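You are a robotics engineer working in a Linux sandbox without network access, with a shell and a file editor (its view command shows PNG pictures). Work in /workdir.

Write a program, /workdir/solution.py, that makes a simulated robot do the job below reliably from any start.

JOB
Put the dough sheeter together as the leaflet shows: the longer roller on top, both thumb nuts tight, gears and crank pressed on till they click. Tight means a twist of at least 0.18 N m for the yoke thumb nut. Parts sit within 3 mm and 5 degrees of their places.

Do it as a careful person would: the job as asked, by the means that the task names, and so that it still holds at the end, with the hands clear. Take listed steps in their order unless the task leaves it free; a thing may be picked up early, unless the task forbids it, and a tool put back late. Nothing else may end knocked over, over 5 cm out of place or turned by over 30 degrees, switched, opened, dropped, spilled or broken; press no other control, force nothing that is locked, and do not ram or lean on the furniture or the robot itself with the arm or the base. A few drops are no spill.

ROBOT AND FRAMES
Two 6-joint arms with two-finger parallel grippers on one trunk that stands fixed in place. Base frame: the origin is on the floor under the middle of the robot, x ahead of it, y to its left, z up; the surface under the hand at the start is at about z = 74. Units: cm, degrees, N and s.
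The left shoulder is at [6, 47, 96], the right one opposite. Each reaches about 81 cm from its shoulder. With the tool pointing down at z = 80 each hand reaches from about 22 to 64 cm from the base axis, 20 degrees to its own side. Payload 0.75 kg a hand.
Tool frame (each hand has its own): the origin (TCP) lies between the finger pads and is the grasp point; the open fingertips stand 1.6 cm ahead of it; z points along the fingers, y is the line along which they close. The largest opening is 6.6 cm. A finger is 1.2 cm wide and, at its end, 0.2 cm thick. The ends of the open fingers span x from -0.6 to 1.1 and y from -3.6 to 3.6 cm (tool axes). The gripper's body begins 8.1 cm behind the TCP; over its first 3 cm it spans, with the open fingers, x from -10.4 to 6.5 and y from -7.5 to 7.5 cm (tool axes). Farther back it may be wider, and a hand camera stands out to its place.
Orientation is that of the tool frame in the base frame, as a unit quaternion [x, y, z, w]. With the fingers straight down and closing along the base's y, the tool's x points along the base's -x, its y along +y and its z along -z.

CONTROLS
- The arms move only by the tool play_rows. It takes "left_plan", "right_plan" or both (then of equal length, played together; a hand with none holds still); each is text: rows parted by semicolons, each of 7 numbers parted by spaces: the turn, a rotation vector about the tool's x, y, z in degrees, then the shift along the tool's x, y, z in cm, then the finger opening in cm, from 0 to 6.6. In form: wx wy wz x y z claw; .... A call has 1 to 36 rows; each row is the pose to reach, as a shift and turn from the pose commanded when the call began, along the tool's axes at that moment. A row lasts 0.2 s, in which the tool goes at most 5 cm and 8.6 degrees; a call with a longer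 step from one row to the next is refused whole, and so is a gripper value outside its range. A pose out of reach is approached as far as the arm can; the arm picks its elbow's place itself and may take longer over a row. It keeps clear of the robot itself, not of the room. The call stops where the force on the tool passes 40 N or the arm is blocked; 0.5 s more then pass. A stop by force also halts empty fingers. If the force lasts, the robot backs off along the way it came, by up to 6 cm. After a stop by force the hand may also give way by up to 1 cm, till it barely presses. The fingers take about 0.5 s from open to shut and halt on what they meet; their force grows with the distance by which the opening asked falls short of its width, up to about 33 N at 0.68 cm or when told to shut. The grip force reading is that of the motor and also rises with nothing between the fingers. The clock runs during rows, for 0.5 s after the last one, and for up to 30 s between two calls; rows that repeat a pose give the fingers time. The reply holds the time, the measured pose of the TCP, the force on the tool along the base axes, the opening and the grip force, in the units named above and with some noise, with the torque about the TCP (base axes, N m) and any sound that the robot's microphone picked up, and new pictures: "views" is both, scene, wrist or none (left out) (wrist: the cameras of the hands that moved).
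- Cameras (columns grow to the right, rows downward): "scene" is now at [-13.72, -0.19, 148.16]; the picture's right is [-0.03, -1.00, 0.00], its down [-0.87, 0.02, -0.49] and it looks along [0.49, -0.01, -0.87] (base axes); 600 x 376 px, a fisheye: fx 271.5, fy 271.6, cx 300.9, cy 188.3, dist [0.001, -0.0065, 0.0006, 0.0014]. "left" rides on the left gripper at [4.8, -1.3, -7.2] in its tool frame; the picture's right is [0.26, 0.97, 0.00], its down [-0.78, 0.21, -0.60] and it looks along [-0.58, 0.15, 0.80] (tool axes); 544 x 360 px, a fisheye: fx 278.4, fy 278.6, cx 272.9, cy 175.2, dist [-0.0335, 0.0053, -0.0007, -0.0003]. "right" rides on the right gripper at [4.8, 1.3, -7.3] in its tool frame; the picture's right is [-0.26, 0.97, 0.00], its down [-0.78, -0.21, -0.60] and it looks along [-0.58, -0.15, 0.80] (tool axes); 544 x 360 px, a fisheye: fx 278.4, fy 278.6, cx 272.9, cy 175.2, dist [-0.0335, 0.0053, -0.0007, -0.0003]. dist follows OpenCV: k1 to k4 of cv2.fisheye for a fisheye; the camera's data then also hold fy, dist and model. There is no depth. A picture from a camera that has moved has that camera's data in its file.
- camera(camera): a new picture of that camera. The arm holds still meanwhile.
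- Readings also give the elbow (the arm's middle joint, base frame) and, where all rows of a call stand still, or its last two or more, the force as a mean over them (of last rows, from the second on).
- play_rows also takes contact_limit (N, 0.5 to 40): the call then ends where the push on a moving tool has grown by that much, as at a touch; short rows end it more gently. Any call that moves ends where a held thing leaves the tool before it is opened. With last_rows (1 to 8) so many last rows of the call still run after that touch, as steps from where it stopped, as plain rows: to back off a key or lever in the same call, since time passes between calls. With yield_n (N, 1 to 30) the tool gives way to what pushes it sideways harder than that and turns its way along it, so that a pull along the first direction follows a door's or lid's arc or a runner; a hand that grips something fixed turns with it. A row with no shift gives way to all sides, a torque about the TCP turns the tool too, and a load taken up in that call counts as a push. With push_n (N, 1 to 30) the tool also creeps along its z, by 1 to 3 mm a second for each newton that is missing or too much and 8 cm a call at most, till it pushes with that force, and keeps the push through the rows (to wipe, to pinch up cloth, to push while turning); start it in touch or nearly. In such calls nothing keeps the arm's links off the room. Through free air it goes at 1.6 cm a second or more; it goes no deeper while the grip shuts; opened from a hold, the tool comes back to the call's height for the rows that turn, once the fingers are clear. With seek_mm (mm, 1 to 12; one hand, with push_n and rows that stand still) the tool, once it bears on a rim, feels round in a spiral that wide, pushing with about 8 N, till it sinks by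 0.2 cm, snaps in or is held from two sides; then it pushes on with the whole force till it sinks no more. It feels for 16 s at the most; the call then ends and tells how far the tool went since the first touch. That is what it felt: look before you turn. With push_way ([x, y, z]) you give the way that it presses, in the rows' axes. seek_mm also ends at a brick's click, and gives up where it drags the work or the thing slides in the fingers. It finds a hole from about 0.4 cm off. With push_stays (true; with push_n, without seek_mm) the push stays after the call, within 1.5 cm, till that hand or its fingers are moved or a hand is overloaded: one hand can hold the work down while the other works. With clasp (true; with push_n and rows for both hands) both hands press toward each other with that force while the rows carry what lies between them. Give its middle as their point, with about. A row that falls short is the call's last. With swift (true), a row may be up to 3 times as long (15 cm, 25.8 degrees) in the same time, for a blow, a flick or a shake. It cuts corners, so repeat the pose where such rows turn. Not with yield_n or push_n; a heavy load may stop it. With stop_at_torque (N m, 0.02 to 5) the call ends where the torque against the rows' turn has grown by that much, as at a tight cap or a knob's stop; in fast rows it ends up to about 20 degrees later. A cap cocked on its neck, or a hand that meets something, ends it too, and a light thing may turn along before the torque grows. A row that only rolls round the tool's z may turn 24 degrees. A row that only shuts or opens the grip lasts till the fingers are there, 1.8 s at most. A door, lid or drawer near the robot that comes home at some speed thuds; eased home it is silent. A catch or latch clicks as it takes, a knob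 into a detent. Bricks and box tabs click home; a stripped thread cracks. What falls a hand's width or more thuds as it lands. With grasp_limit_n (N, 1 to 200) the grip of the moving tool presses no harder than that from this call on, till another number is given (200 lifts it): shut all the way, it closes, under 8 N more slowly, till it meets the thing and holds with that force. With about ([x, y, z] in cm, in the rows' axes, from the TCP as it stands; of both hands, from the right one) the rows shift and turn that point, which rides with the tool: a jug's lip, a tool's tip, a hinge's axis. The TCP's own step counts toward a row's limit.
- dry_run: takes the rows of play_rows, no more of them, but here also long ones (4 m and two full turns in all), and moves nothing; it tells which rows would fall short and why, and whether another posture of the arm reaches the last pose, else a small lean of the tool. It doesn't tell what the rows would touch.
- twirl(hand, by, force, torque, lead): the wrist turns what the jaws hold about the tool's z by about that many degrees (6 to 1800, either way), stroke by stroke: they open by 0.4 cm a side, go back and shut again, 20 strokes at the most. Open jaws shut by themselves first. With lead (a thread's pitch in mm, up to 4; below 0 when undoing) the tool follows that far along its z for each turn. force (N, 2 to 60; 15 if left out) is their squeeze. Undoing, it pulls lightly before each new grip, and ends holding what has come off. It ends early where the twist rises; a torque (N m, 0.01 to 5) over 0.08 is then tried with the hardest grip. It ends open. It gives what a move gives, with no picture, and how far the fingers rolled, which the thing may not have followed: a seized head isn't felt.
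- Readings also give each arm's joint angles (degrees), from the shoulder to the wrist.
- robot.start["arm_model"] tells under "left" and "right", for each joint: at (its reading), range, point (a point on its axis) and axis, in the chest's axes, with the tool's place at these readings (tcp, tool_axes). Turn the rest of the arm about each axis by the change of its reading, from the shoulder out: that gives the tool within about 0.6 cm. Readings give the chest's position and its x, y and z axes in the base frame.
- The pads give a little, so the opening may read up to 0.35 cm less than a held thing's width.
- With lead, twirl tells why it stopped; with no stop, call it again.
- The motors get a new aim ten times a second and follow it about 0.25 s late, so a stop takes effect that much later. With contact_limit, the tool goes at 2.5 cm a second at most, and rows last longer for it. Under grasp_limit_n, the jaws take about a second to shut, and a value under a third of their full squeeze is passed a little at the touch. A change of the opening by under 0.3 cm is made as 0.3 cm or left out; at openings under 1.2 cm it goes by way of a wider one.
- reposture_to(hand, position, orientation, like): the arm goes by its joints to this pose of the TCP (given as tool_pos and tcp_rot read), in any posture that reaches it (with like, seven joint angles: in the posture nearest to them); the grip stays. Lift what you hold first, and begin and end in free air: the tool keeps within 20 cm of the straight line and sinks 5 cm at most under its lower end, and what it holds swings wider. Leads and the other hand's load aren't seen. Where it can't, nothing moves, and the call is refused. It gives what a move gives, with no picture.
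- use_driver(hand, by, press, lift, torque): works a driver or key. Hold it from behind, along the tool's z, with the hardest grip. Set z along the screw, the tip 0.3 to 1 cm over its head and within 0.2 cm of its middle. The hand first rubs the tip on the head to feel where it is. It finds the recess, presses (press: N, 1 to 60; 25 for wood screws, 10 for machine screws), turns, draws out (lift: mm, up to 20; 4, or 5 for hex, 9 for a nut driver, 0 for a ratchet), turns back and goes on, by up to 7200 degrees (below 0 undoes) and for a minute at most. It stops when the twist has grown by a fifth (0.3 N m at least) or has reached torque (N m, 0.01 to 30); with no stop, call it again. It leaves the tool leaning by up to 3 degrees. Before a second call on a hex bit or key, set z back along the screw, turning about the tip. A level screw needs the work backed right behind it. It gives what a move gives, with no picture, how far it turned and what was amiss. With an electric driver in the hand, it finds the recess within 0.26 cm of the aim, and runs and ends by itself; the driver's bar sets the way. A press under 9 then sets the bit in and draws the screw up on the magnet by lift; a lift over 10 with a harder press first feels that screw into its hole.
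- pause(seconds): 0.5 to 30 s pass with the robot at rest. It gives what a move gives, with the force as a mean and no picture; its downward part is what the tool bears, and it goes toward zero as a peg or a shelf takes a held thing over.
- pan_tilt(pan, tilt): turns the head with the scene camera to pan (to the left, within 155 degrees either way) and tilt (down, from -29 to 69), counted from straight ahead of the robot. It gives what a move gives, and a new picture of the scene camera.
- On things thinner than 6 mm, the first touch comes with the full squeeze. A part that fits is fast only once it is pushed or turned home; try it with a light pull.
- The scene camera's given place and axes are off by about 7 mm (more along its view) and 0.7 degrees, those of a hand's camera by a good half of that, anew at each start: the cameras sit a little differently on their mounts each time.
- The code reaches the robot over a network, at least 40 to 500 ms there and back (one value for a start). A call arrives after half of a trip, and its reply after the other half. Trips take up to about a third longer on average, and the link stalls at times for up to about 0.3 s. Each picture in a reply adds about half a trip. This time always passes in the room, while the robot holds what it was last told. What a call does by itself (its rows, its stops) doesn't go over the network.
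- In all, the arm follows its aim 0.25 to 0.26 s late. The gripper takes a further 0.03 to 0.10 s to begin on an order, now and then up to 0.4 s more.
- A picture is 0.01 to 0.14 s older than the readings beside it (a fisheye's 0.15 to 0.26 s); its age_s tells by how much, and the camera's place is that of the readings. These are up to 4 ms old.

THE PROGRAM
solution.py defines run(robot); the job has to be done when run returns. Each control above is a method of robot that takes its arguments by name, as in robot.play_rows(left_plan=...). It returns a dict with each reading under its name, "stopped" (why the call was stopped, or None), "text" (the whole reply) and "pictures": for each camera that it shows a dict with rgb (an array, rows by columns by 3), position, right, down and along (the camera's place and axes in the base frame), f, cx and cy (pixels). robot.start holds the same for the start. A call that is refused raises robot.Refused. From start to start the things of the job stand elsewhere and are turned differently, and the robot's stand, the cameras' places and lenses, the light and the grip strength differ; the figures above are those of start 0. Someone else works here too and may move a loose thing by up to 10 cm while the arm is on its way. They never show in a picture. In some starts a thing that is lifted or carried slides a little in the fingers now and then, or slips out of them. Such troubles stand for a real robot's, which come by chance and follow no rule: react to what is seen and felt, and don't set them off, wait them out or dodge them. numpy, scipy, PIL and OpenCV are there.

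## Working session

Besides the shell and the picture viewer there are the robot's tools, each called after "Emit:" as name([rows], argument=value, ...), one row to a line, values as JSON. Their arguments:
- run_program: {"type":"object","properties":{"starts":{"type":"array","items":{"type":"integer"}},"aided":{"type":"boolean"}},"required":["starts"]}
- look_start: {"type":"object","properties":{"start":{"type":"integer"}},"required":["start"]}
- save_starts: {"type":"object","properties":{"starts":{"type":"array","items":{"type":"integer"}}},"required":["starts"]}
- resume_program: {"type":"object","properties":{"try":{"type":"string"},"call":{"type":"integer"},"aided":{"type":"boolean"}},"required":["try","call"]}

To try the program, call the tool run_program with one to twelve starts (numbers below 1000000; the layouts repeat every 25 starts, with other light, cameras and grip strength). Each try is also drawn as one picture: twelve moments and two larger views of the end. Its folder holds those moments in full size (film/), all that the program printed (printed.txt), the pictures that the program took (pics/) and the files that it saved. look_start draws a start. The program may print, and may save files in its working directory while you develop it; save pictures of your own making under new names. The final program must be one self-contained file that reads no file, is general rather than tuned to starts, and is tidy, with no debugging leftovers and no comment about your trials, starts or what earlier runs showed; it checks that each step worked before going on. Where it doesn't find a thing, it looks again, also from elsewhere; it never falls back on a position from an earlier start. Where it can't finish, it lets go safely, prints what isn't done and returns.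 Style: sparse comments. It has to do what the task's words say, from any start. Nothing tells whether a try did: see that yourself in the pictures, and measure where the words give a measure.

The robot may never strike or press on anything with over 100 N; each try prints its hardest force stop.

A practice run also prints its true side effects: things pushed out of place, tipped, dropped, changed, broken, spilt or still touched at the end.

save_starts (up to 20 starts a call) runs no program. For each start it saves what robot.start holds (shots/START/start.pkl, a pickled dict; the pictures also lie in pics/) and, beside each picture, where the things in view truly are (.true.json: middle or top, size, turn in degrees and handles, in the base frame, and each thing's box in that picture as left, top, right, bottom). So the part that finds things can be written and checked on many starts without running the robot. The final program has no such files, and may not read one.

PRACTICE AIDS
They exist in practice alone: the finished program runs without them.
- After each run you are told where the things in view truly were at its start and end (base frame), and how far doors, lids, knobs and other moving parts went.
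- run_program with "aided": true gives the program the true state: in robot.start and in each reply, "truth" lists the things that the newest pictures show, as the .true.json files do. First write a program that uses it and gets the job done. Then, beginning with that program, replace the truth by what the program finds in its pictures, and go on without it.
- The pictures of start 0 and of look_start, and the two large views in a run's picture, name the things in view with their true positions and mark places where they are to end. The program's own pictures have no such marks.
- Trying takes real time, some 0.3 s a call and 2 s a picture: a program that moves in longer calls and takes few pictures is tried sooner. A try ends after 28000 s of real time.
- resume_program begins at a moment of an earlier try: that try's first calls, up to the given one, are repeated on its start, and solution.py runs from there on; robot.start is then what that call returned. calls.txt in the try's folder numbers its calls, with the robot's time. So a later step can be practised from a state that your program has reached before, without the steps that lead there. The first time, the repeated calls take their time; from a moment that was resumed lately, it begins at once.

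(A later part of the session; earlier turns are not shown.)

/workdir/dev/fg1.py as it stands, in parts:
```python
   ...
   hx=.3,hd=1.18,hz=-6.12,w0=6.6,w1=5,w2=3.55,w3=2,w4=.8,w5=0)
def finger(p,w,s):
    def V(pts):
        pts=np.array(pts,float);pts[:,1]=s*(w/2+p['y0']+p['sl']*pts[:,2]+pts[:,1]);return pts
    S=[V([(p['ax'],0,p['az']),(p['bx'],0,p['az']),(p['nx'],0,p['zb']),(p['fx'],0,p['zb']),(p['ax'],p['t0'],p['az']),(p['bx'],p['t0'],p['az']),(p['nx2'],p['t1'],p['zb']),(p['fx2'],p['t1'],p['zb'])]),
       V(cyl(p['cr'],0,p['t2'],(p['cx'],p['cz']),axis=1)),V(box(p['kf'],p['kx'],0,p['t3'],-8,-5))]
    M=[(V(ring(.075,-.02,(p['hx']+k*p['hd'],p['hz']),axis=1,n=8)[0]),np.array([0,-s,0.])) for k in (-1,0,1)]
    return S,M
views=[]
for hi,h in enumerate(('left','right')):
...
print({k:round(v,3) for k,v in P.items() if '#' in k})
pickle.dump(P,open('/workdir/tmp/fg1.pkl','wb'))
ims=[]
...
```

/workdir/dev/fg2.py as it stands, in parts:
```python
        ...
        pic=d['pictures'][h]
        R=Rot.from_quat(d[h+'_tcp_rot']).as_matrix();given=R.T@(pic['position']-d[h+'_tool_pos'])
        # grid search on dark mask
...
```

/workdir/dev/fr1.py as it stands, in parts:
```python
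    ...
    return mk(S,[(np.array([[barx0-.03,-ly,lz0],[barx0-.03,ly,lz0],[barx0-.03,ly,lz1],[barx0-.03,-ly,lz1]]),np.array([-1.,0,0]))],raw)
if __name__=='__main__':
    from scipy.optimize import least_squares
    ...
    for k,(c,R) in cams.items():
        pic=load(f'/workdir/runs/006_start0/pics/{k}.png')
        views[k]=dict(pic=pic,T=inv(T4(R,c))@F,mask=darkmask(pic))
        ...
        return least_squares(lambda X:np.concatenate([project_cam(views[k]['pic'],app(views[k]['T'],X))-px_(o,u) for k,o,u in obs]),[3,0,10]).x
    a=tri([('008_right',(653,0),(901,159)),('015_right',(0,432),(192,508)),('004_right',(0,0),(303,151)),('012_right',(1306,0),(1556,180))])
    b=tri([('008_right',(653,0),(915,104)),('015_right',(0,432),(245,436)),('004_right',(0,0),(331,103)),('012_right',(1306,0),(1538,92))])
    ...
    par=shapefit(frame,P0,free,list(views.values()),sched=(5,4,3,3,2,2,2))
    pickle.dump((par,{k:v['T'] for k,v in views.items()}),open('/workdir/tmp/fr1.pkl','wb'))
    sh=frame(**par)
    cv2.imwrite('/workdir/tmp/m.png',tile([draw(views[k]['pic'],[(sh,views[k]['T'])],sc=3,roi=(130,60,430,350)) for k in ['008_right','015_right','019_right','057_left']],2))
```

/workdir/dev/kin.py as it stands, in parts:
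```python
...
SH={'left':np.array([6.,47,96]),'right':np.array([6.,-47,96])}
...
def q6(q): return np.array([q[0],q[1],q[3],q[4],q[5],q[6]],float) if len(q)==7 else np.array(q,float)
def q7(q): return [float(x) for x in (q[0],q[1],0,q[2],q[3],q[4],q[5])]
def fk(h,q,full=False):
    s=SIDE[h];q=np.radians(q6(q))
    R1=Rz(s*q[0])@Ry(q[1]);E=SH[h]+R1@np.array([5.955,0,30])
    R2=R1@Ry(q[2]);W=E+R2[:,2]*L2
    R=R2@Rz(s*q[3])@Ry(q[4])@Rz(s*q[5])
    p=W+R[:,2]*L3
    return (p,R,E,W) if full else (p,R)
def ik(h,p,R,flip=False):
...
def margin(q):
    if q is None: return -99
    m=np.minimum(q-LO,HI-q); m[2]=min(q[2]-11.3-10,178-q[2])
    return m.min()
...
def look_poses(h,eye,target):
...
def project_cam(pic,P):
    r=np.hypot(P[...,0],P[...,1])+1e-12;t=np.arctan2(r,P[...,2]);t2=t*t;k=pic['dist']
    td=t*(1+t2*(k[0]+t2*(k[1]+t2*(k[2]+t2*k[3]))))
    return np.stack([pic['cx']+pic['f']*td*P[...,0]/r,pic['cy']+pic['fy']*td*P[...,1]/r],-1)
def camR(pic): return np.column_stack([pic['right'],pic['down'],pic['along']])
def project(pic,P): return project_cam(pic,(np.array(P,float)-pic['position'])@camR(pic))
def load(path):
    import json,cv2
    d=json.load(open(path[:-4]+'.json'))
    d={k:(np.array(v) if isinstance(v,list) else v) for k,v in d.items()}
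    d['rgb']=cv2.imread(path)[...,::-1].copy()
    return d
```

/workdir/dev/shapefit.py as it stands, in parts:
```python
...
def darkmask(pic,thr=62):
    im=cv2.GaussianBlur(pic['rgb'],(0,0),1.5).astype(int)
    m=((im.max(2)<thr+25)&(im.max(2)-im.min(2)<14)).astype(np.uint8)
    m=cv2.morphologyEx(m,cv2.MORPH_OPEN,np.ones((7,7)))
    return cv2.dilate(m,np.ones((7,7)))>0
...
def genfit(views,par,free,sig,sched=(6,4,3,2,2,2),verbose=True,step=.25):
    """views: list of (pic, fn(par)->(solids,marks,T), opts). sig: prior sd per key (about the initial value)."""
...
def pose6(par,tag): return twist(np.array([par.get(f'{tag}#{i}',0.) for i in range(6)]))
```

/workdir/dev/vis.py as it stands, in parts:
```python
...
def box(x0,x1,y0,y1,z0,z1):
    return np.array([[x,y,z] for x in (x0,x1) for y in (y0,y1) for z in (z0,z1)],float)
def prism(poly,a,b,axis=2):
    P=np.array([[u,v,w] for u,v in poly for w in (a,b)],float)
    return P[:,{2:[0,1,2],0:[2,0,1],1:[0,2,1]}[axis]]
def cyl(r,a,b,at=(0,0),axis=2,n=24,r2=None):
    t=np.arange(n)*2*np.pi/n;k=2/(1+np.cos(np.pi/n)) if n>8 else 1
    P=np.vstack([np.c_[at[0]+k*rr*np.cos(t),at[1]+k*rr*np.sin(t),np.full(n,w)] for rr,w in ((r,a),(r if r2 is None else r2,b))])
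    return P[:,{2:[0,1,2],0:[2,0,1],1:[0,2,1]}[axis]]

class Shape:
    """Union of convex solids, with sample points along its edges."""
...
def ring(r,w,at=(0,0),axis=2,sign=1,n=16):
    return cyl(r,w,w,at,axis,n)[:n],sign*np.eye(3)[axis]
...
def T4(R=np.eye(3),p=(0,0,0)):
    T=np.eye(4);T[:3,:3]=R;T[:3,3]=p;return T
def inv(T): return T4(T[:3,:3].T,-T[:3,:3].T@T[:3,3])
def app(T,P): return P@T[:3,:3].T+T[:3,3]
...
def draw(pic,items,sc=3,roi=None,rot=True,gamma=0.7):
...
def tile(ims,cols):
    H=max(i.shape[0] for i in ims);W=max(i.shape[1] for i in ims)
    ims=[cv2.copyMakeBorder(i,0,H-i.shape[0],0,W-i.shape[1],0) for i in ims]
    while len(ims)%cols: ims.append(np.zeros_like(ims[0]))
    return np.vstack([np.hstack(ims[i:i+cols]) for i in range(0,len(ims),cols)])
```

```bash
cd /workdir/dev; python3 - <<'E'
from vis import *
import glob
F=[f for f in sorted(glob.glob('/workdir/runs/007_start3/pics/*.png')) if '/000' not in f][12:]
print([f[-13:] for f in F])
ims=[draw(load(f),[],sc=2.2,roi=(150,50,400,290),gamma=.7) for f in F]
cv2.imwrite('/workdir/tmp/m.png',tile(ims,3))
E
```

```text
['033_right.png', '/046_left.png', '/052_left.png', '/060_left.png', '/064_left.png', '/068_left.png']
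```

View /workdir/tmp/m.png

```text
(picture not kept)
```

```bash
cd /workdir; ls dev runs; cat dev/vis.py | sed -n 1,20p >/dev/null; cd dev; python3 - <<'E'
from vis import *
A='/workdir/runs/006_start0/pics/';B='/workdir/runs/005_start0/pics/'
def c(f,x,y,h,sc):  # x,y in rotated coordinates
    x=543-x;y=359-y
    return draw(load(f),[],sc=sc,roi=(x-h,y-h,x+h,y+h),gamma=.75)
ims=[c(A+'064_left.png',283,173,62,4),c(A+'068_left.png',283,170,62,4),c(A+'045_right.png',283,173,62,4),c(A+'026_right.png',455,322,31,8),c(A+'034_right.png',447,295,62,4),c(B+'013_right.png',455,225,62,4)]
cv2.imwrite('/workdir/tmp/m.png',tile(ims,3))
E
```

```text
dev:
__pycache__
ba0.py
crop.py
fg0.py
fg1.py
fg2.py
fr0.py
fr1.py
kin.py
mont.py
shapefit.py
vis.py

runs:
002_start1
004_start0
005_start0
006_start0
007_start3
```

View /workdir/tmp/m.png

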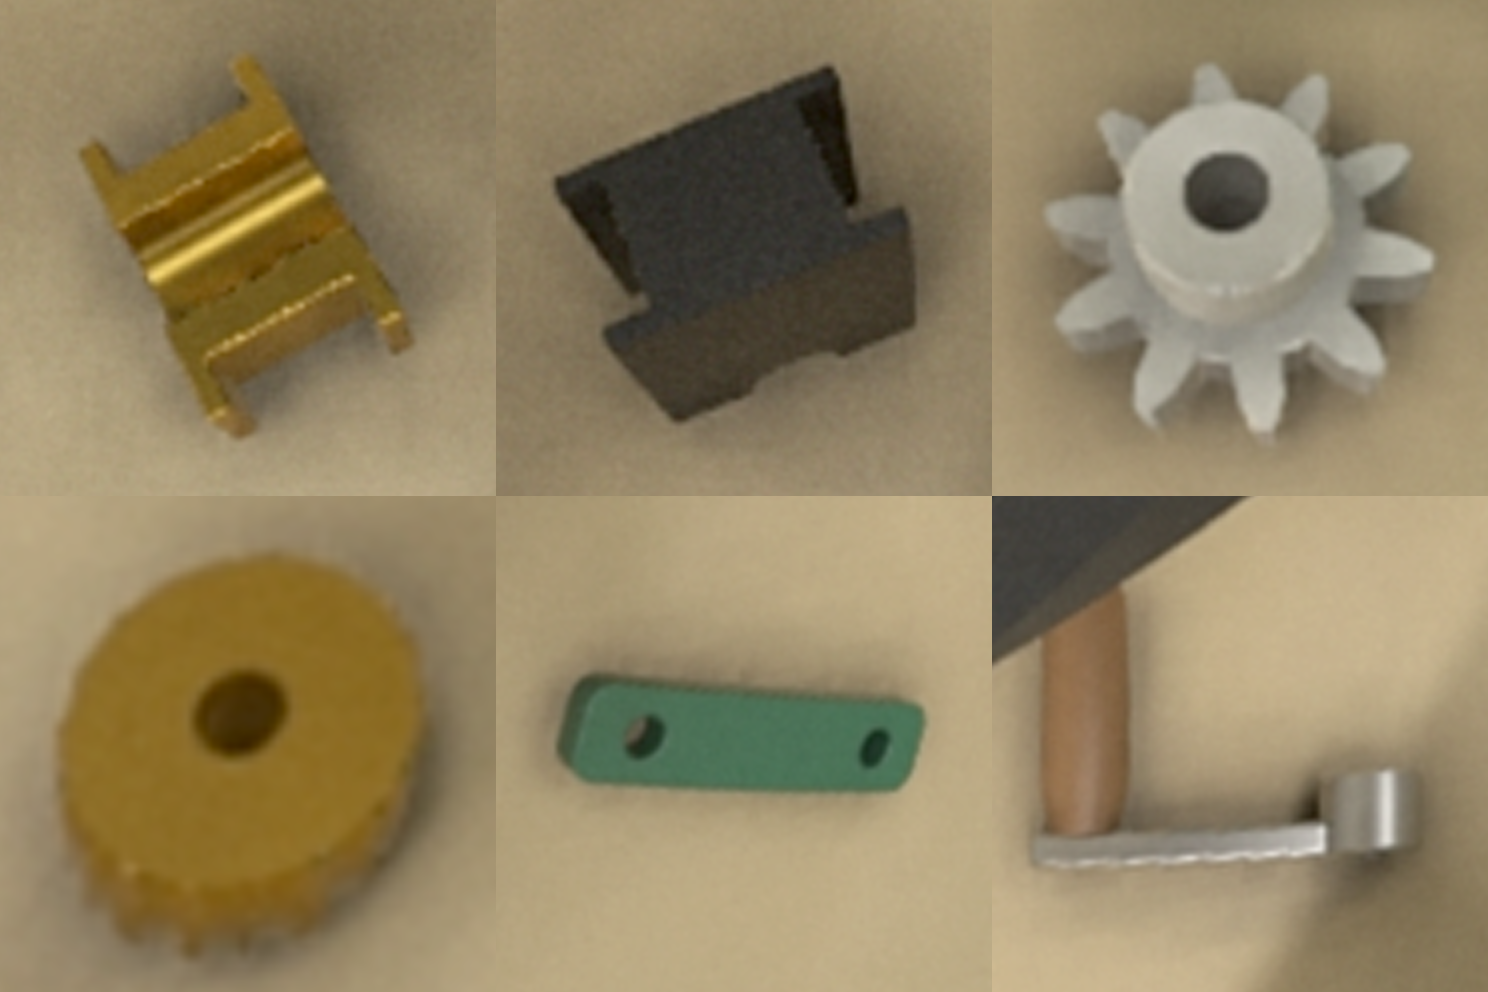

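```bash
cd /workdir/dev; cat > parts0.py <<'E'
from shapefit import *
import pickle
PP=dict(wy=1.2,fx=.85,ft=1.15,fy=1.8,gr=.62,gd=.62,
 nr=1.25,nh=.3,yh=2.72,yr=.36,yc=.3,yl=4.,yw=.9,
 hub=1.,gb=.4,root=1.35,tip=2.2,tw=.27,tt=.1,gt=.8,
 rr=1.8,rl=6.5,jr=.6,j0=8.5,j1=9.,sr2=.4,
 chr=1.05,chl=1.4,cal=6.2,caw=.7,cat=.4,cgr=.85,cg0=.5,cg1=6,cgx=6.)
def bearing(p,h,top,bottom):
    r=p['gr'];S=[]
    for s in (1,-1):
        S+=[box(-p['ft'],p['ft'],*sorted((s*r,s*p['wy'])),0,h)]
        S+=[box(*sorted((t*p['fx'],t*p['ft'])),*sorted((s*p['wy'],s*p['fy'])),0,h) for t in (1,-1)]
    a=np.linspace(0,np.pi,7);y=r*np.cos(a);d=p['gd']*np.sin(a)
    for i in range(6):
        S+=[prism([(y[k],z) for k in (i,i+1) for z in (bottom*d[k],h-top*d[k])],-p['ft'],p['ft'],axis=0)]
    return S,[]
def nut(p): return [cyl(p['nr'],0,1.2)],[ring(p['nh'],1.2)]
def yoke(p):
    c=p['yc'];w=p['yw'];l=p['yl']
    return [prism([(sx*a,sy*b) for sx in (1,-1) for sy in (1,-1) for a,b in ((w,l-c),(w-c,l))],0,1)],[ring(p['yr'],1,(0,s*p['yh'])) for s in (1,-1)]
def gear(p):
    S=[cyl(p['hub'],p['gt'],2.2),cyl(p['root'],0,p['gt'],n=20)]
    t=prism([(1.2,p['tw']),(1.2,-p['tw']),(1.75,p['tw']),(1.75,-p['tw']),(p['tip'],p['tt']),(p['tip'],-p['tt'])],0,p['gt'])
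    return S+[t@Rz(k*np.pi/5).T for k in range(10)],[ring(p['gb'],2.2)]
def place(SM,T): return [app(T,s) for s in SM[0]],[(app(T,m),T[:3,:3]@n) for m,n in SM[1]]
def frame(p):
    g=lambda *k:[p[x] for x in k]
    bx,by,bz,y0,y1,xi,xo,top,floor,sx,px,sz,pz,sr,pr,ox,oy,orad,oz,barx0,barx1,barz,ly,lz0,lz1,cx0,cz0,cx1,cz1,cw=g(*'bx,by,bz,y0,y1,xi,xo,top,floor,sx,px,sz,pz,sr,pr,ox,oy,orad,oz,barx0,barx1,barz,ly,lz0,lz1,cx0,cz0,cx1,cz1,cw'.split(','))
    cy=(y0+y1)/2
    S=[box(-bx,bx,-by,by,0,bz),box(barx0,barx1,-y0,y0,bz,barz),prism([(cx0,cz0),(cx1,cz1),(cx1,cz1-.08),(cx0,cz0-.08)],-cw,cw,axis=1)]
    for s in (1,-1):
        a,b=sorted((s*y0,s*y1))
        S+=[box(-xo,xo,a,b,bz,floor),box(-xo,-xi,a,b,floor,top),box(xi,xo,a,b,floor,top)]
        S+=[cyl(sr,top,sz-p['sc'],(-sx,s*cy)),cyl(sr,sz-p['sc'],sz,(-sx,s*cy),r2=p['st']),cyl(pr,top,pz-p['pc'],(px,s*cy)),cyl(pr,pz-p['pc'],pz,(px,s*cy),r2=p['pt'])]
        S+=[cyl(orad,bz,oz,(t*ox,s*oy),n=6) for t in (1,-1)]
    return S,[(np.array([[barx0-.03,-ly,lz0],[barx0-.03,ly,lz0],[barx0-.03,ly,lz1],[barx0-.03,-ly,lz1]]),np.array([-1.,0,0]))]
FP=pickle.load(open('/workdir/tmp/fg1.pkl','rb'))
src=open('/workdir/dev/fg1.py').read();exec(src[src.index('def finger'):src.index('views=[]')])
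if __name__=='__main__':
    par,Ts=pickle.load(open('/workdir/tmp/fr1.pkl','rb'))
    P=dict(PP);sc=1.015
    P.update({k:v*sc for k,v in par.items()})
    for k in 'bz top floor sz pz oz barz lz0 lz1 cz0 cz1'.split(): P[k]-=.5
    P.update(sr=.3,pr=.3,sc=.2,pc=.2,st=.2,pt=.15,Fx=40,Fy=-4.8,Fa=0.)
    things=[('brass',28.8,24.3,95),('brass',27.6,18.6,106),('white',52.1,2.7,28),('white',23.3,-.6,21),('black',27.5,10.7,163),('black',61.3,7.8,-173),
      ('yoke',50.6,-28.2,-100),('yoke',37.8,-38.2,-52),('nut',66.1,-27.7,0),('nut',43.8,-21.2,0),('gear',49.5,-54.8,-161+18),('gear',32.7,-28.1,70)]
    def part(p,n): return {'brass':lambda:bearing(p,1.4,1,0),'white':lambda:bearing(p,3.7,1,1),'black':lambda:bearing(p,3.4,0,1),'yoke':lambda:yoke(p),'nut':lambda:nut(p),'gear':lambda:gear(p)}[n]()
    FT=lambda p:T4(Rz(p['Fa']),[p['Fx'],p['Fy'],74])
    views=[];per={}
    fkeys=set(par)|{'sc','pc','st','pt','Fx','Fy','Fa'}
    fsh=Shape(frame(P)[0])
    for k,T in Ts.items():
        pic=load(f'/workdir/runs/006_start0/pics/{k}.png');mask=darkmask(pic)
        T=T@T4(p=[0,0,.5]);T[:3,3]*=sc;C=FT(P)@inv(T)
        cam=lambda p,k=k,C=C:inv(C@pose6(p,k))
        for i in range(6): P[f'{k}#{i}']=0.
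        per[k]=[(pic,lambda p,cam=cam:(*frame(p),cam(p)@FT(p)),dict(mask=mask,keys=lambda x,k=k:x in fkeys or x.startswith(k)))]
        for j,(n,x,y,a) in enumerate(things):
            c=app(cam(P),np.array([x,y,75.]));u=project_cam(pic,c)
            if not(20<u[0]<524 and 10<u[1]<350 and np.linalg.norm(c)<45): continue
            P.update({f't{j}#{i}':0. for i in (0,1,5)})
            per[k].append((pic,lambda p,cam=cam,j=j,n=n,x=x,y=y,a=a:(*part(p,n),cam(p)@T4(Rz(np.radians(a)),[x,y,74])@pose6(p,f't{j}')),
               dict(mask=None if n=='black' else mask,block=lambda p,cam=cam:[(fsh,cam(p)@FT(p),.1)],keys=lambda x,k=k,j=j:x in PP or x.startswith(k) or x.startswith(f't{j}#'))))
        views+=per[k]
    free=[k for k in P if k in fkeys-{'cy','b0'} or '#' in k or k in 'wy fx gr gd nr nh yh yr yc hub gb root tip tw tt gt'.split()]
    def sig(k):
        if k[0]=='t' and '#' in k: return .03 if k[-1]!='5' else .1
        if '#' in k: return 1 if int(k[-1])<3 else .05
        return .1 if k in PP or k in('sc','pc','st','pt','sr','pr') else .4
    P=genfit(views,P,free,sig,sched=(5,4,3,2,2))
    print({k:round(float(v),2) for k,v in P.items() if k[0]=='t' and '#' in k})
    pickle.dump(P,open('/workdir/tmp/parts0.pkl','wb'))
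    ims=[]
    for k,roi in (('008_right',(20,30,544,200)),('034_right',(20,10,544,130)),('019_right',(20,30,544,330))):
        it=[]
        for pic,fn,_ in per[k]: S,M,T=fn(P);it.append((Shape(S,marks=M),T))
        ims.append(draw(pic,it,sc=2.8,roi=roi))
    cv2.imwrite('/workdir/tmp/m.png',np.vstack(ims))
E
time python3 parts0.py
```

```text
rms 0.52 inl 0.63 24794
wy=1.198(0.011), fx=1.119(0.011), gr=0.648(0.010), gd=0.679(0.027), nr=1.258(0.009), nh=0.299(0.015), yh=2.695(0.017), yr=0.356(0.012), yc=0.399(0.025), hub=1.032(0.014), gb=0.400(0.020), root=1.449(0.027), tip=2.165(0.017), tw=0.261(0.016), tt=0.068(0.021), gt=0.928(0.030), bx=5.950(0.006), by=9.964(0.009), bz=1.075(0.011), y0=6.662(0.006), y1=8.185(0.007), xi=1.274(0.003), xo=3.975(0.004), top=14.754(0.011), floor=6.115(0.014), sx=2.739(0.007), px=2.713(0.008), sz=17.002(0.014), pz=15.797(0.015), sr=0.200(0.004), pr=0.279(0.005), ox=5.005(0.009), oy=9.032(0.011), orad=0.627(0.007), oz=1.647(0.019), barx0=-3.956(0.008), barx1=-3.222(0.012), barz=4.301(0.021), ly=5.056(0.033), lz0=1.589(0.036), lz1=3.892(0.031), cx0=3.194(0.009), cz0=8.882(0.017), cx1=9.982(0.018), cz1=10.601(0.019), cw=6.607(0.010), sc=0.008(0.012), pc=0.012(0.013), st=0.198(0.008), pt=0.296(0.008), Fx=40.023(0.012), Fy=-4.984(0.013), Fa=-0.001(0.001)
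{'t1#0': 0.01, 't1#1': -0.01, 't1#5': -0.01, 't2#0': 0.02, 't2#1': 0.0, 't2#5': 0.01, 't3#0': -0.01, 't3#1': 0.03, 't3#5': 0.01, 't4#0': 0.03, 't4#1': -0.01, 't4#5': -0.01, 't6#0': 0.02, 't6#1': -0.02, 't6#5': -0.01, 't7#0': -0.02, 't7#1': -0.02, 't7#5': -0.0, 't9#0': 0.04, 't9#1': -0.02, 't9#5': 0.01, 't11#0': 0.0, 't11#1': -0.05, 't11#5': 0.01, 't0#0': -0.0, 't0#1': 0.02, 't0#5': 0.01, 't5#0': -0.0, 't5#1': 0.01, 't5#5': -0.01, 't8#0': -0.0, 't8#1': -0.0, 't8#5': 0.0}
real	0m16.304s
user	0m27.401s
sys	0m0.547s
```

View /workdir/tmp/m.png

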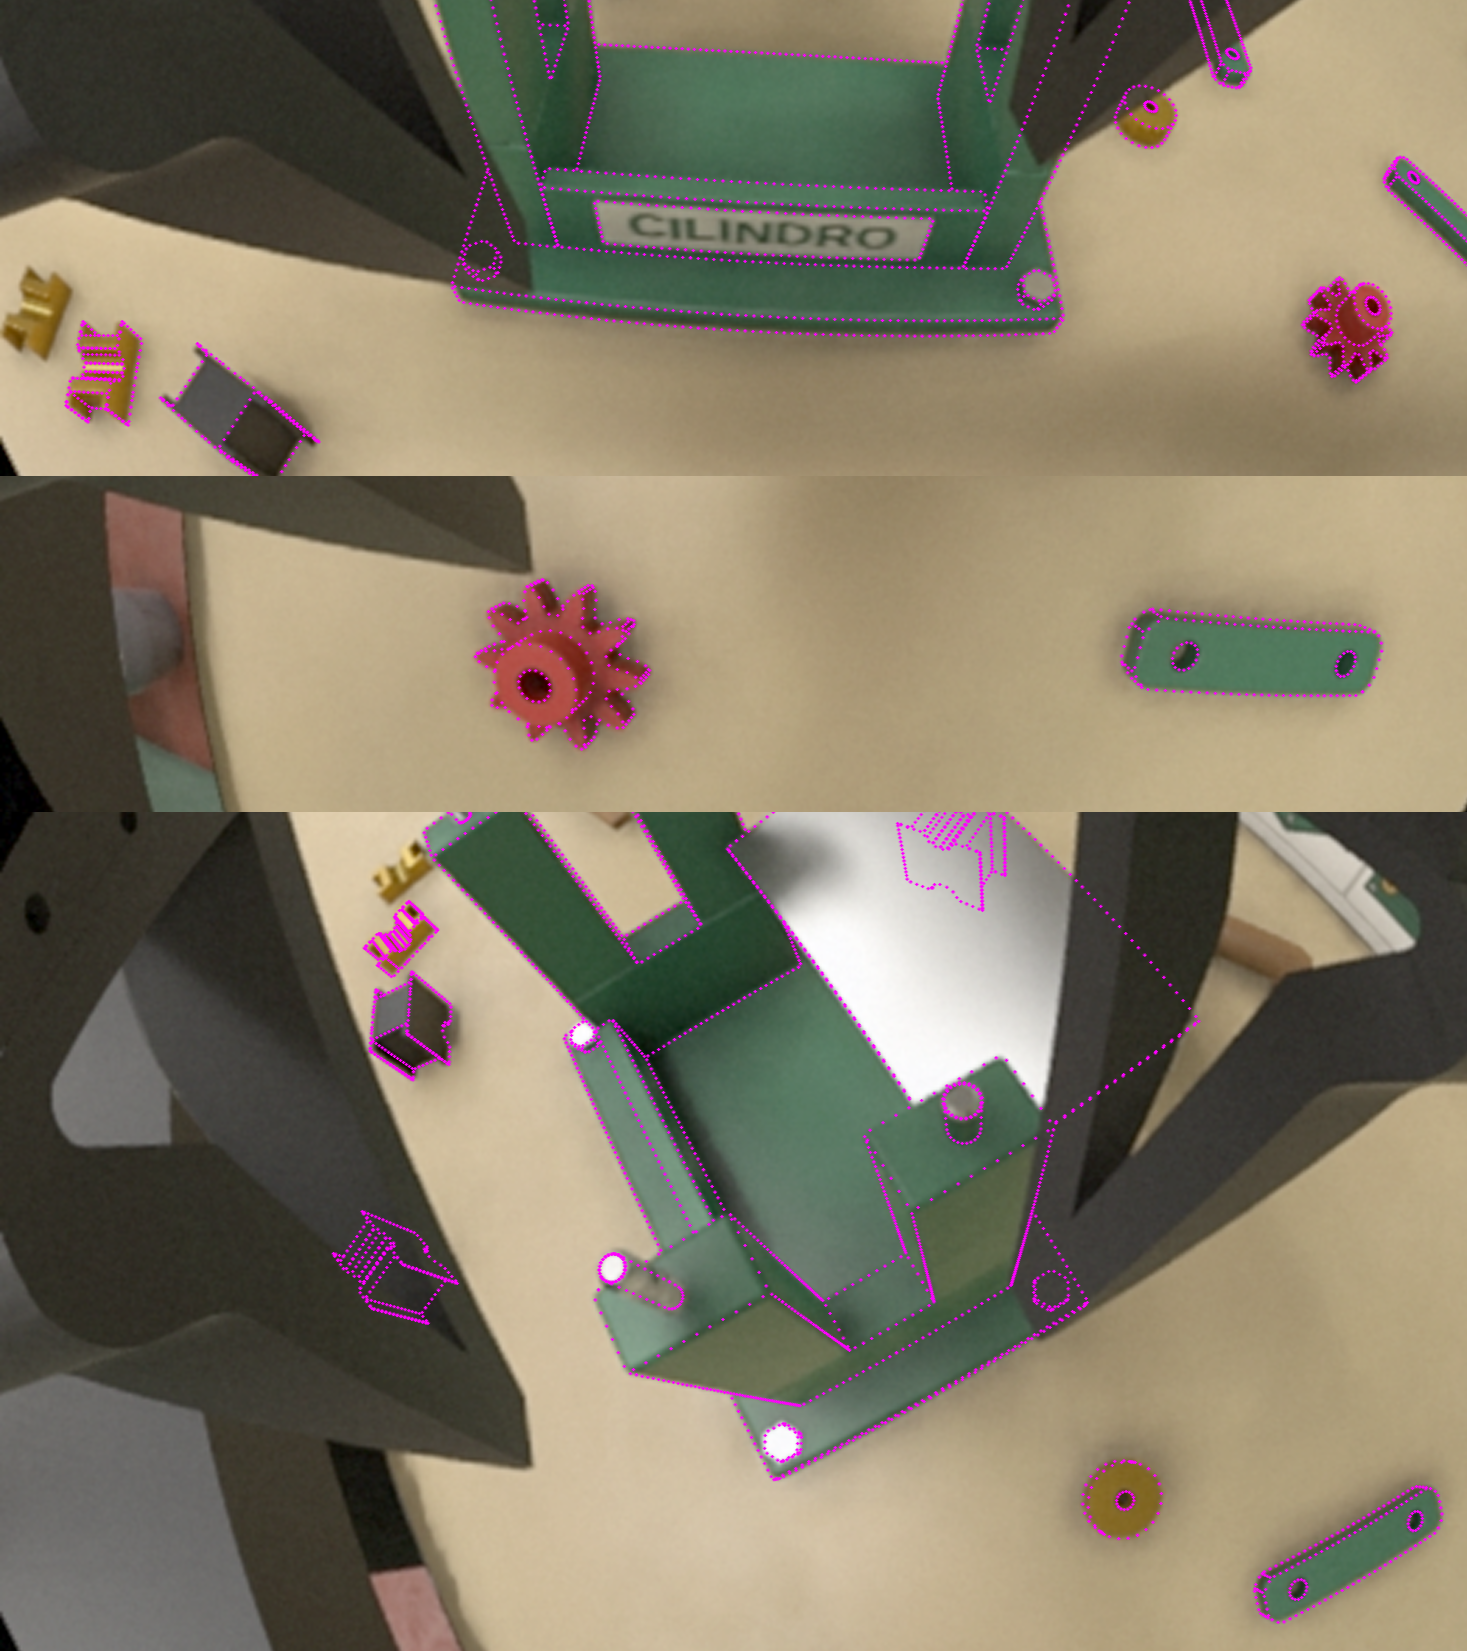

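```bash
cd /workdir/dev; cat > frs.py <<'E'
from parts0 import *
P=pickle.load(open('/workdir/tmp/parts0.pkl','rb'))
P.update(bx=5.96,by=9.96,bz=1.15,y0=6.63,y1=8.18,xi=1.27,xo=3.98,top=14.78,floor=6.18,sx=2.7,px=2.7,sz=17,pz=15.8,sr=.28,pr=.28,sc=.15,pc=.1,st=.2,pt=.25)
S,M=frame(P);sh=Shape(S,marks=M,step=.5)
G=np.array([(x,y,1.2) for x in (-5.5,-4.7) for y in np.linspace(-8,8,9)]+[(x,y,1.2) for x in (-5,-2,1) for y in (-9.3,9.3)]+[(x,s*7.4,z) for x in (-2.7,2.7) for s in (1,-1) for z in (3,6,9,12,14)])
O=np.array([(-7.5,y,0) for y in np.linspace(-9,9,7)]+[(x,y,0) for x in (-5,-2,1) for y in (-11.5,11.5)]+[(x,y,9.7) for x in (5,8) for y in (-4,0,4)])
out={};ims=[]
for s in range(25):
    d=pickle.load(open(f'/workdir/shots/{s}/start.pkl','rb'));pic=d['pictures']['scene']
    im=cv2.GaussianBlur(pic['rgb'],(0,0),1).astype(float);r,g,b=im.transpose(2,0,1)
    gr=np.clip(((g-r)/(g+r+10)-.1)*10,-1,1)*(im.max(2)-im.min(2)>10)
    X=np.stack(np.meshgrid(np.arange(30,62,.7),np.arange(-20,20,.7),np.radians(np.arange(-24,25,3))),-1).reshape(-1,3)
    def at(Q):
        c,sn=np.cos(X[:,2:]),np.sin(X[:,2:]);W=np.stack([X[:,:1]+c*Q[:,0]-sn*Q[:,1],X[:,1:2]+sn*Q[:,0]+c*Q[:,1],0*c+74+Q[:,2]],-1)
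        u=project(pic,W).round().astype(int);return gr[np.clip(u[...,1],0,375),np.clip(u[...,0],0,599)].mean(1)
    sc=at(G)-at(O);x=X[sc.argmax()]
    C=inv(T4(camR(pic),pic['position']));p=dict(x=x[0],y=x[1],a=x[2])
    p=genfit([(pic,lambda p:(S,M,C@T4(Rz(p['a']),[p['x'],p['y'],74])),dict(mask=darkmask(pic)))],p,list(p),lambda k:1 if k!='a' else .1,sched=(3,2),verbose=False,step=.5)
    t={}
    for c in ['scene','left','right']:
        for x in json.load(open(f'/workdir/shots/{s}/pics/000_{c}.true.json'))['things'] if (json:=__import__('json')) else 0: t[(x['name'],tuple(x['centre']))]=x
    F=T4(Rz(p['a']),[p['x'],p['y'],74]);out[s]=(F,list(t.values()))
    dl=np.hypot(*(app(F,np.array([-2.7,7.4,0]))-SH['left'])[:2]);dr=np.hypot(*(app(F,np.array([-2.7,-7.4,0]))-SH['right'])[:2])
    L=np.array([app(inv(F),np.array(x['centre']))[:2] for x in t.values() if 'leaflet' not in x['name']])
    gap=np.hypot(*np.maximum(np.abs(L)-[6,10],0).T).min()
    print(s,'frame %.1f %.1f yaw %.1f'%(p['x'],p['y'],np.degrees(p['a'])),'score %.2f'%sc.max(),'stud dist L %.1f R %.1f'%(dl,dr),'nearest part %.1f'%gap,L.min(0).round(),L.max(0).round())
pickle.dump(out,open('/workdir/tmp/layouts.pkl','wb'))
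import itertools
im=np.full((700,1300,3),255,np.uint8)
col={'bra':(0,180,255),'whi':(160,160,160),'bla':(0,0,0),'low':(255,0,0),'upp':(255,150,0),'gre':(0,150,0),'yok':(0,100,200),'red':(0,0,255),'she':(200,0,200),'rol':(0,60,100),'dou':(100,100,0)}
for s,(F,t) in out.items():
    for x in t:
        q=app(inv(F),np.array(x['centre']));c=(int(650-q[1]*10),int(400-q[0]*10))
        cv2.circle(im,c,5,col[x['name'][:3]],-1 if 'gear' not in x['name'] else 2)
cv2.rectangle(im,(550,340),(750,460),(0,120,0),2);cv2.imwrite('/workdir/tmp/m.png',im)
E
sed -i "s/for x in json.load(open(f'\/workdir\/shots\/{s}\/pics\/000_{c}.true.json'))\['things'\] if (json:=__import__('json')) else 0:/for x in __import__('json').load(open(f'\/workdir\/shots\/{s}\/pics\/000_{c}.true.json'))['things']:/" frs.py; python3 frs.py
```

```text
0 frame 40.5 -4.4 yaw -0.5 score 1.62 stud dist L 54.3 R 47.4 nearest part 5.5 [-17. -50.] [26. 29.]
1 frame 56.8 -4.0 yaw 0.2 score 1.77 stud dist L 64.9 R 59.8 nearest part 6.4 [-18. -46.] [ 7. 43.]
2 frame 39.4 -1.6 yaw -0.1 score 1.61 stud dist L 51.4 R 48.9 nearest part 2.4 [-15. -39.] [24. 40.]
3 frame 51.8 1.2 yaw -0.8 score 1.76 stud dist L 57.8 R 59.3 nearest part 2.3 [-19. -46.] [ 9. 36.]
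4 frame 50.8 -4.7 yaw -0.1 score 1.65 stud dist L 61.1 R 54.7 nearest part 5.8 [-17. -43.] [25. 48.]
5 frame 46.2 -11.5 yaw -0.4 score 1.66 stud dist L 63.4 R 46.8 nearest part 5.5 [-17. -34.] [15. 41.]
6 frame 39.9 11.7 yaw -0.3 score 1.79 stud dist L 41.9 R 60.1 nearest part 3.5 [-11. -50.] [15. 35.]
7 frame 39.1 18.0 yaw -0.3 score 1.61 stud dist L 37.4 R 65.1 nearest part 3.2 [-16. -40.] [15. 42.]
8 frame 45.0 0.5 yaw -0.3 score 1.61 stud dist L 53.3 R 54.1 nearest part 2.2 [-18. -45.] [22. 38.]
9 frame 39.9 -0.8 yaw 0.1 score 1.75 stud dist L 51.1 R 49.8 nearest part 5.2 [-16. -39.] [16. 42.]
10 frame 45.5 5.6 yaw -0.6 score 1.49 stud dist L 50.1 R 58.3 nearest part 6.7 [-17. -33.] [21. 43.]
11 frame 34.4 5.8 yaw 0.2 score 1.56 stud dist L 42.5 R 52.2 nearest part 3.3 [-12. -46.] [21. 44.]
12 frame 40.4 -4.3 yaw -0.8 score 1.67 stud dist L 54.2 R 47.4 nearest part 6.3 [-18. -40.] [29. 45.]
13 frame 50.1 1.1 yaw -0.6 score 1.79 stud dist L 56.6 R 58.0 nearest part 1.7 [-19. -40.] [15. 34.]
14 frame 45.2 4.4 yaw 0.6 score 1.52 stud dist L 50.7 R 57.2 nearest part 3.4 [-17. -34.] [21. 36.]
15 frame 38.2 1.1 yaw 0.2 score 1.51 stud dist L 48.5 R 50.2 nearest part 3.9 [-14. -41.] [27. 40.]
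16 frame 45.3 5.3 yaw 0.4 score 1.54 stud dist L 50.1 R 58.0 nearest part 5.5 [-13. -41.] [27. 37.]
17 frame 39.1 -11.4 yaw -0.9 score 1.67 stud dist L 59.4 R 41.4 nearest part 1.9 [-16. -46.] [16. 32.]
18 frame 49.9 -10.3 yaw 0.3 score 1.91 stud dist L 64.7 R 50.6 nearest part 5.0 [-13. -32.] [23. 42.]
19 frame 39.5 -11.1 yaw 0.9 score 1.70 stud dist L 59.3 R 42.0 nearest part 3.3 [-17. -39.] [25. 39.]
20 frame 39.7 0.0 yaw 0.2 score 1.57 stud dist L 50.3 R 50.3 nearest part 3.9 [-15. -43.] [19. 41.]
21 frame 40.2 -19.4 yaw -0.3 score 1.66 stud dist L 66.9 R 37.5 nearest part 3.0 [-16. -41.] [19. 36.]
22 frame 38.6 -0.0 yaw 0.7 score 1.54 stud dist L 49.6 R 49.7 nearest part 2.3 [-15. -45.] [15. 40.]
23 frame 45.6 -15.5 yaw 0.0 score 1.40 stud dist L 66.2 R 44.1 nearest part 6.3 [-16. -42.] [18. 47.]
24 frame 38.5 9.3 yaw 0.6 score 1.42 stud dist L 42.5 R 57.3 nearest part 4.5 [-16. -41.] [16. 40.]
```

View /workdir/tmp/m.png

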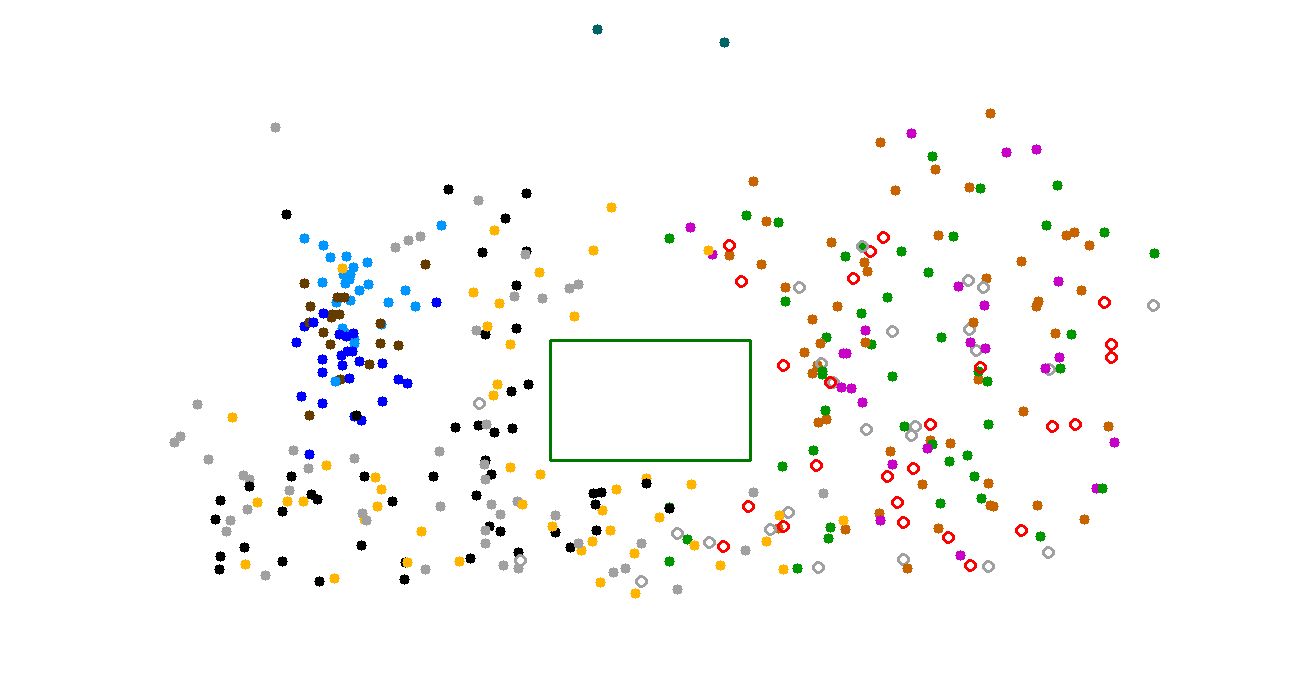

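```bash
cd /workdir
cat > dev/mv.py <<'E'
from vis import *
import pickle
def rv(R): return Rot.from_matrix(R).as_rotvec()
def grid(x,y,z,d):
    ax=[np.linspace(a,b,max(1,int(np.ceil((b-a)/d))+1)) for a,b in (x,y,z)]
    return np.stack(np.meshgrid(*ax),-1).reshape(-1,3)
HAND=np.vstack([grid((-10.4,6.5),(-7.5,7.5),(-14,-8.1),2.5),grid((-2,2.5),(-6,6),(-8,-4),2),grid((-.5,1),(-4.5,4.5),(-3,1.6),1.5),grid((3.5,6.5),(-3,3),(-6,-6),1.5)])
def clear(h,q,F):
    p,R,E,W=fk(h,q,True);P=HAND@R.T+p
    A=np.array([E+(W-E)*t for t in np.linspace(0,1,8)]+[W+(p-W)*t for t in (.15,.3)])
    def d(P):
        L=app(inv(F),P);out=[P[:,2]-79]
        for lo,hi in (((-6,-10,0),(10,10,11)),((-4,-8.2,0),(4,8.2,17)),((25,-32,0),(50,32,27))):
            out.append(np.linalg.norm(np.maximum(np.maximum(np.array(lo)-L,L-hi),0),axis=1))
        out.append(np.maximum(P[:,0]-18,P[:,2]-90))
        return np.min(out)
    return min(d(P),d(A)-4)
class Mv:
    def __init__(s,robot,F):
        s.r=robot;s.F=F;s.last=robot.start;s.log=[]
        s.cmd={h:s.pose(h) for h in SH}
    def pose(s,h): return T4(Rot.from_quat(s.last[h+'_tcp_rot']).as_matrix(),s.last[h+'_tool_pos'])
    def q(s,h): return q6(s.last[h+'_joint angles'])
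    def sync(s,h,T):
        q=ik(h,T[:3,3],T[:3,:3])
        s.last=s.r.reposture_to(hand=h,position=T[:3,3].tolist(),orientation=Rot.from_matrix(T[:3,:3]).as_quat().tolist(),like=q7(q));s.cmd[h]=T
    def rows(s,h,Ts,w=6.6,**k):
        for i in range(0,len(Ts),36):
            D=[inv(s.cmd[h])@T for T in Ts[i:i+36]]
            txt=';'.join(' '.join('%.3f'%v for v in np.r_[np.degrees(rv(d[:3,:3])),d[:3,3],w]) for d in D)
            s.last=s.r.play_rows(**{h+'_plan':txt},**k);s.cmd[h]=Ts[i:i+36][-1]
            if s.last['stopped']: print('STOP',s.last['stopped']);s.cmd[h]=s.pose(h);break
    def joint(s,h,q,check=True):
        q0=ik(h,s.cmd[h][:3,3],s.cmd[h][:3,:3]);qs=[q0+(q-q0)*t for t in np.linspace(0,1,200)]
        if check and min(clear(h,x,s.F) for x in qs[::8])<1.5: return False
        Ts=[];last=s.cmd[h]
        for x in qs:
            p,R=fk(h,x)
            if np.linalg.norm(p-last[:3,3])>3 or np.linalg.norm(rv(R.T@last[:3,:3]))>.115 or x is qs[-1]: last=T4(R,p);Ts.append(last)
        s.rows(h,Ts);return True
    def snap(s,h,tag,cam=None,wait=.5):
        if wait: s.last=s.r.pause(seconds=wait)
        pic=s.r.camera(camera=cam or h)['pictures'][cam or h]
        s.log.append(dict(h=h,tag=tag,pic=pic,cmd={k:v.copy() for k,v in s.cmd.items()},r={k:v for k,v in s.last.items() if k not in('pictures','text','arm_model')}))
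    def save(s): pickle.dump(s.log,open('log.pkl','wb'))
def which(robot):
    import os
    return int(os.getcwd().split('start')[-1])%25
E
cat > solution.py <<'E'
import sys; sys.path.insert(0,'/workdir/dev')
from mv import *
def run(robot):
    F=pickle.load(open('/workdir/tmp/layouts.pkl','rb'))[which(robot)][0]
    m=Mv(robot,F);rng=np.random.default_rng(which(robot))
    for h in SH: m.sync(h,m.pose(h))
    home=np.array([10,-15,105,0,80,10.])
    for h in SH: m.joint(h,home,False)
    for h in SH:
        n=0;tries=0
        while n<22 and tries<4000:
            tries+=1
            a=rng.uniform(0,2*np.pi);e=np.radians(rng.uniform(20,85));d=rng.uniform(20,32)
            c=F[:3,3]+[0,0,9];eye=c+d*np.array([np.cos(a)*np.cos(e),np.sin(a)*np.cos(e),np.sin(e)])
            o=[x for x in look_poses(h,eye,c+rng.normal(0,2,3)) if x[3][4]>20 and abs(x[3][3])<85]
            if not o: continue
            q=o[rng.integers(len(o))][3]
            if clear(h,q,F)<2.5 or not m.joint(h,q): continue
            m.snap(h,'view');n+=1
            if n in(3,12):
                T0=m.cmd[h].copy()
                for d in [(.1,0,0),(.2,0,0),(.4,0,0),(.8,0,0),(.4,0,0),(0,0,0),(0,.2,0),(0,.4,0),(0,.8,0),(0,.4,0),(0,0,0),(0,0,.3),(0,0,.6),(0,0,1.2),(0,0,.6),(0,0,0)]:
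                    m.rows(h,[T4(p=d)@T0]*2);m.snap(h,'step',wait=0)
        for k in range(200):
            v=home if k==0 else (m.q(h)+home)/2+rng.normal(0,20,6)
            if margin(v)>5 and m.joint(h,v) and m.joint(h,home): break
    m.save()
E
```

```text
(no output)
```

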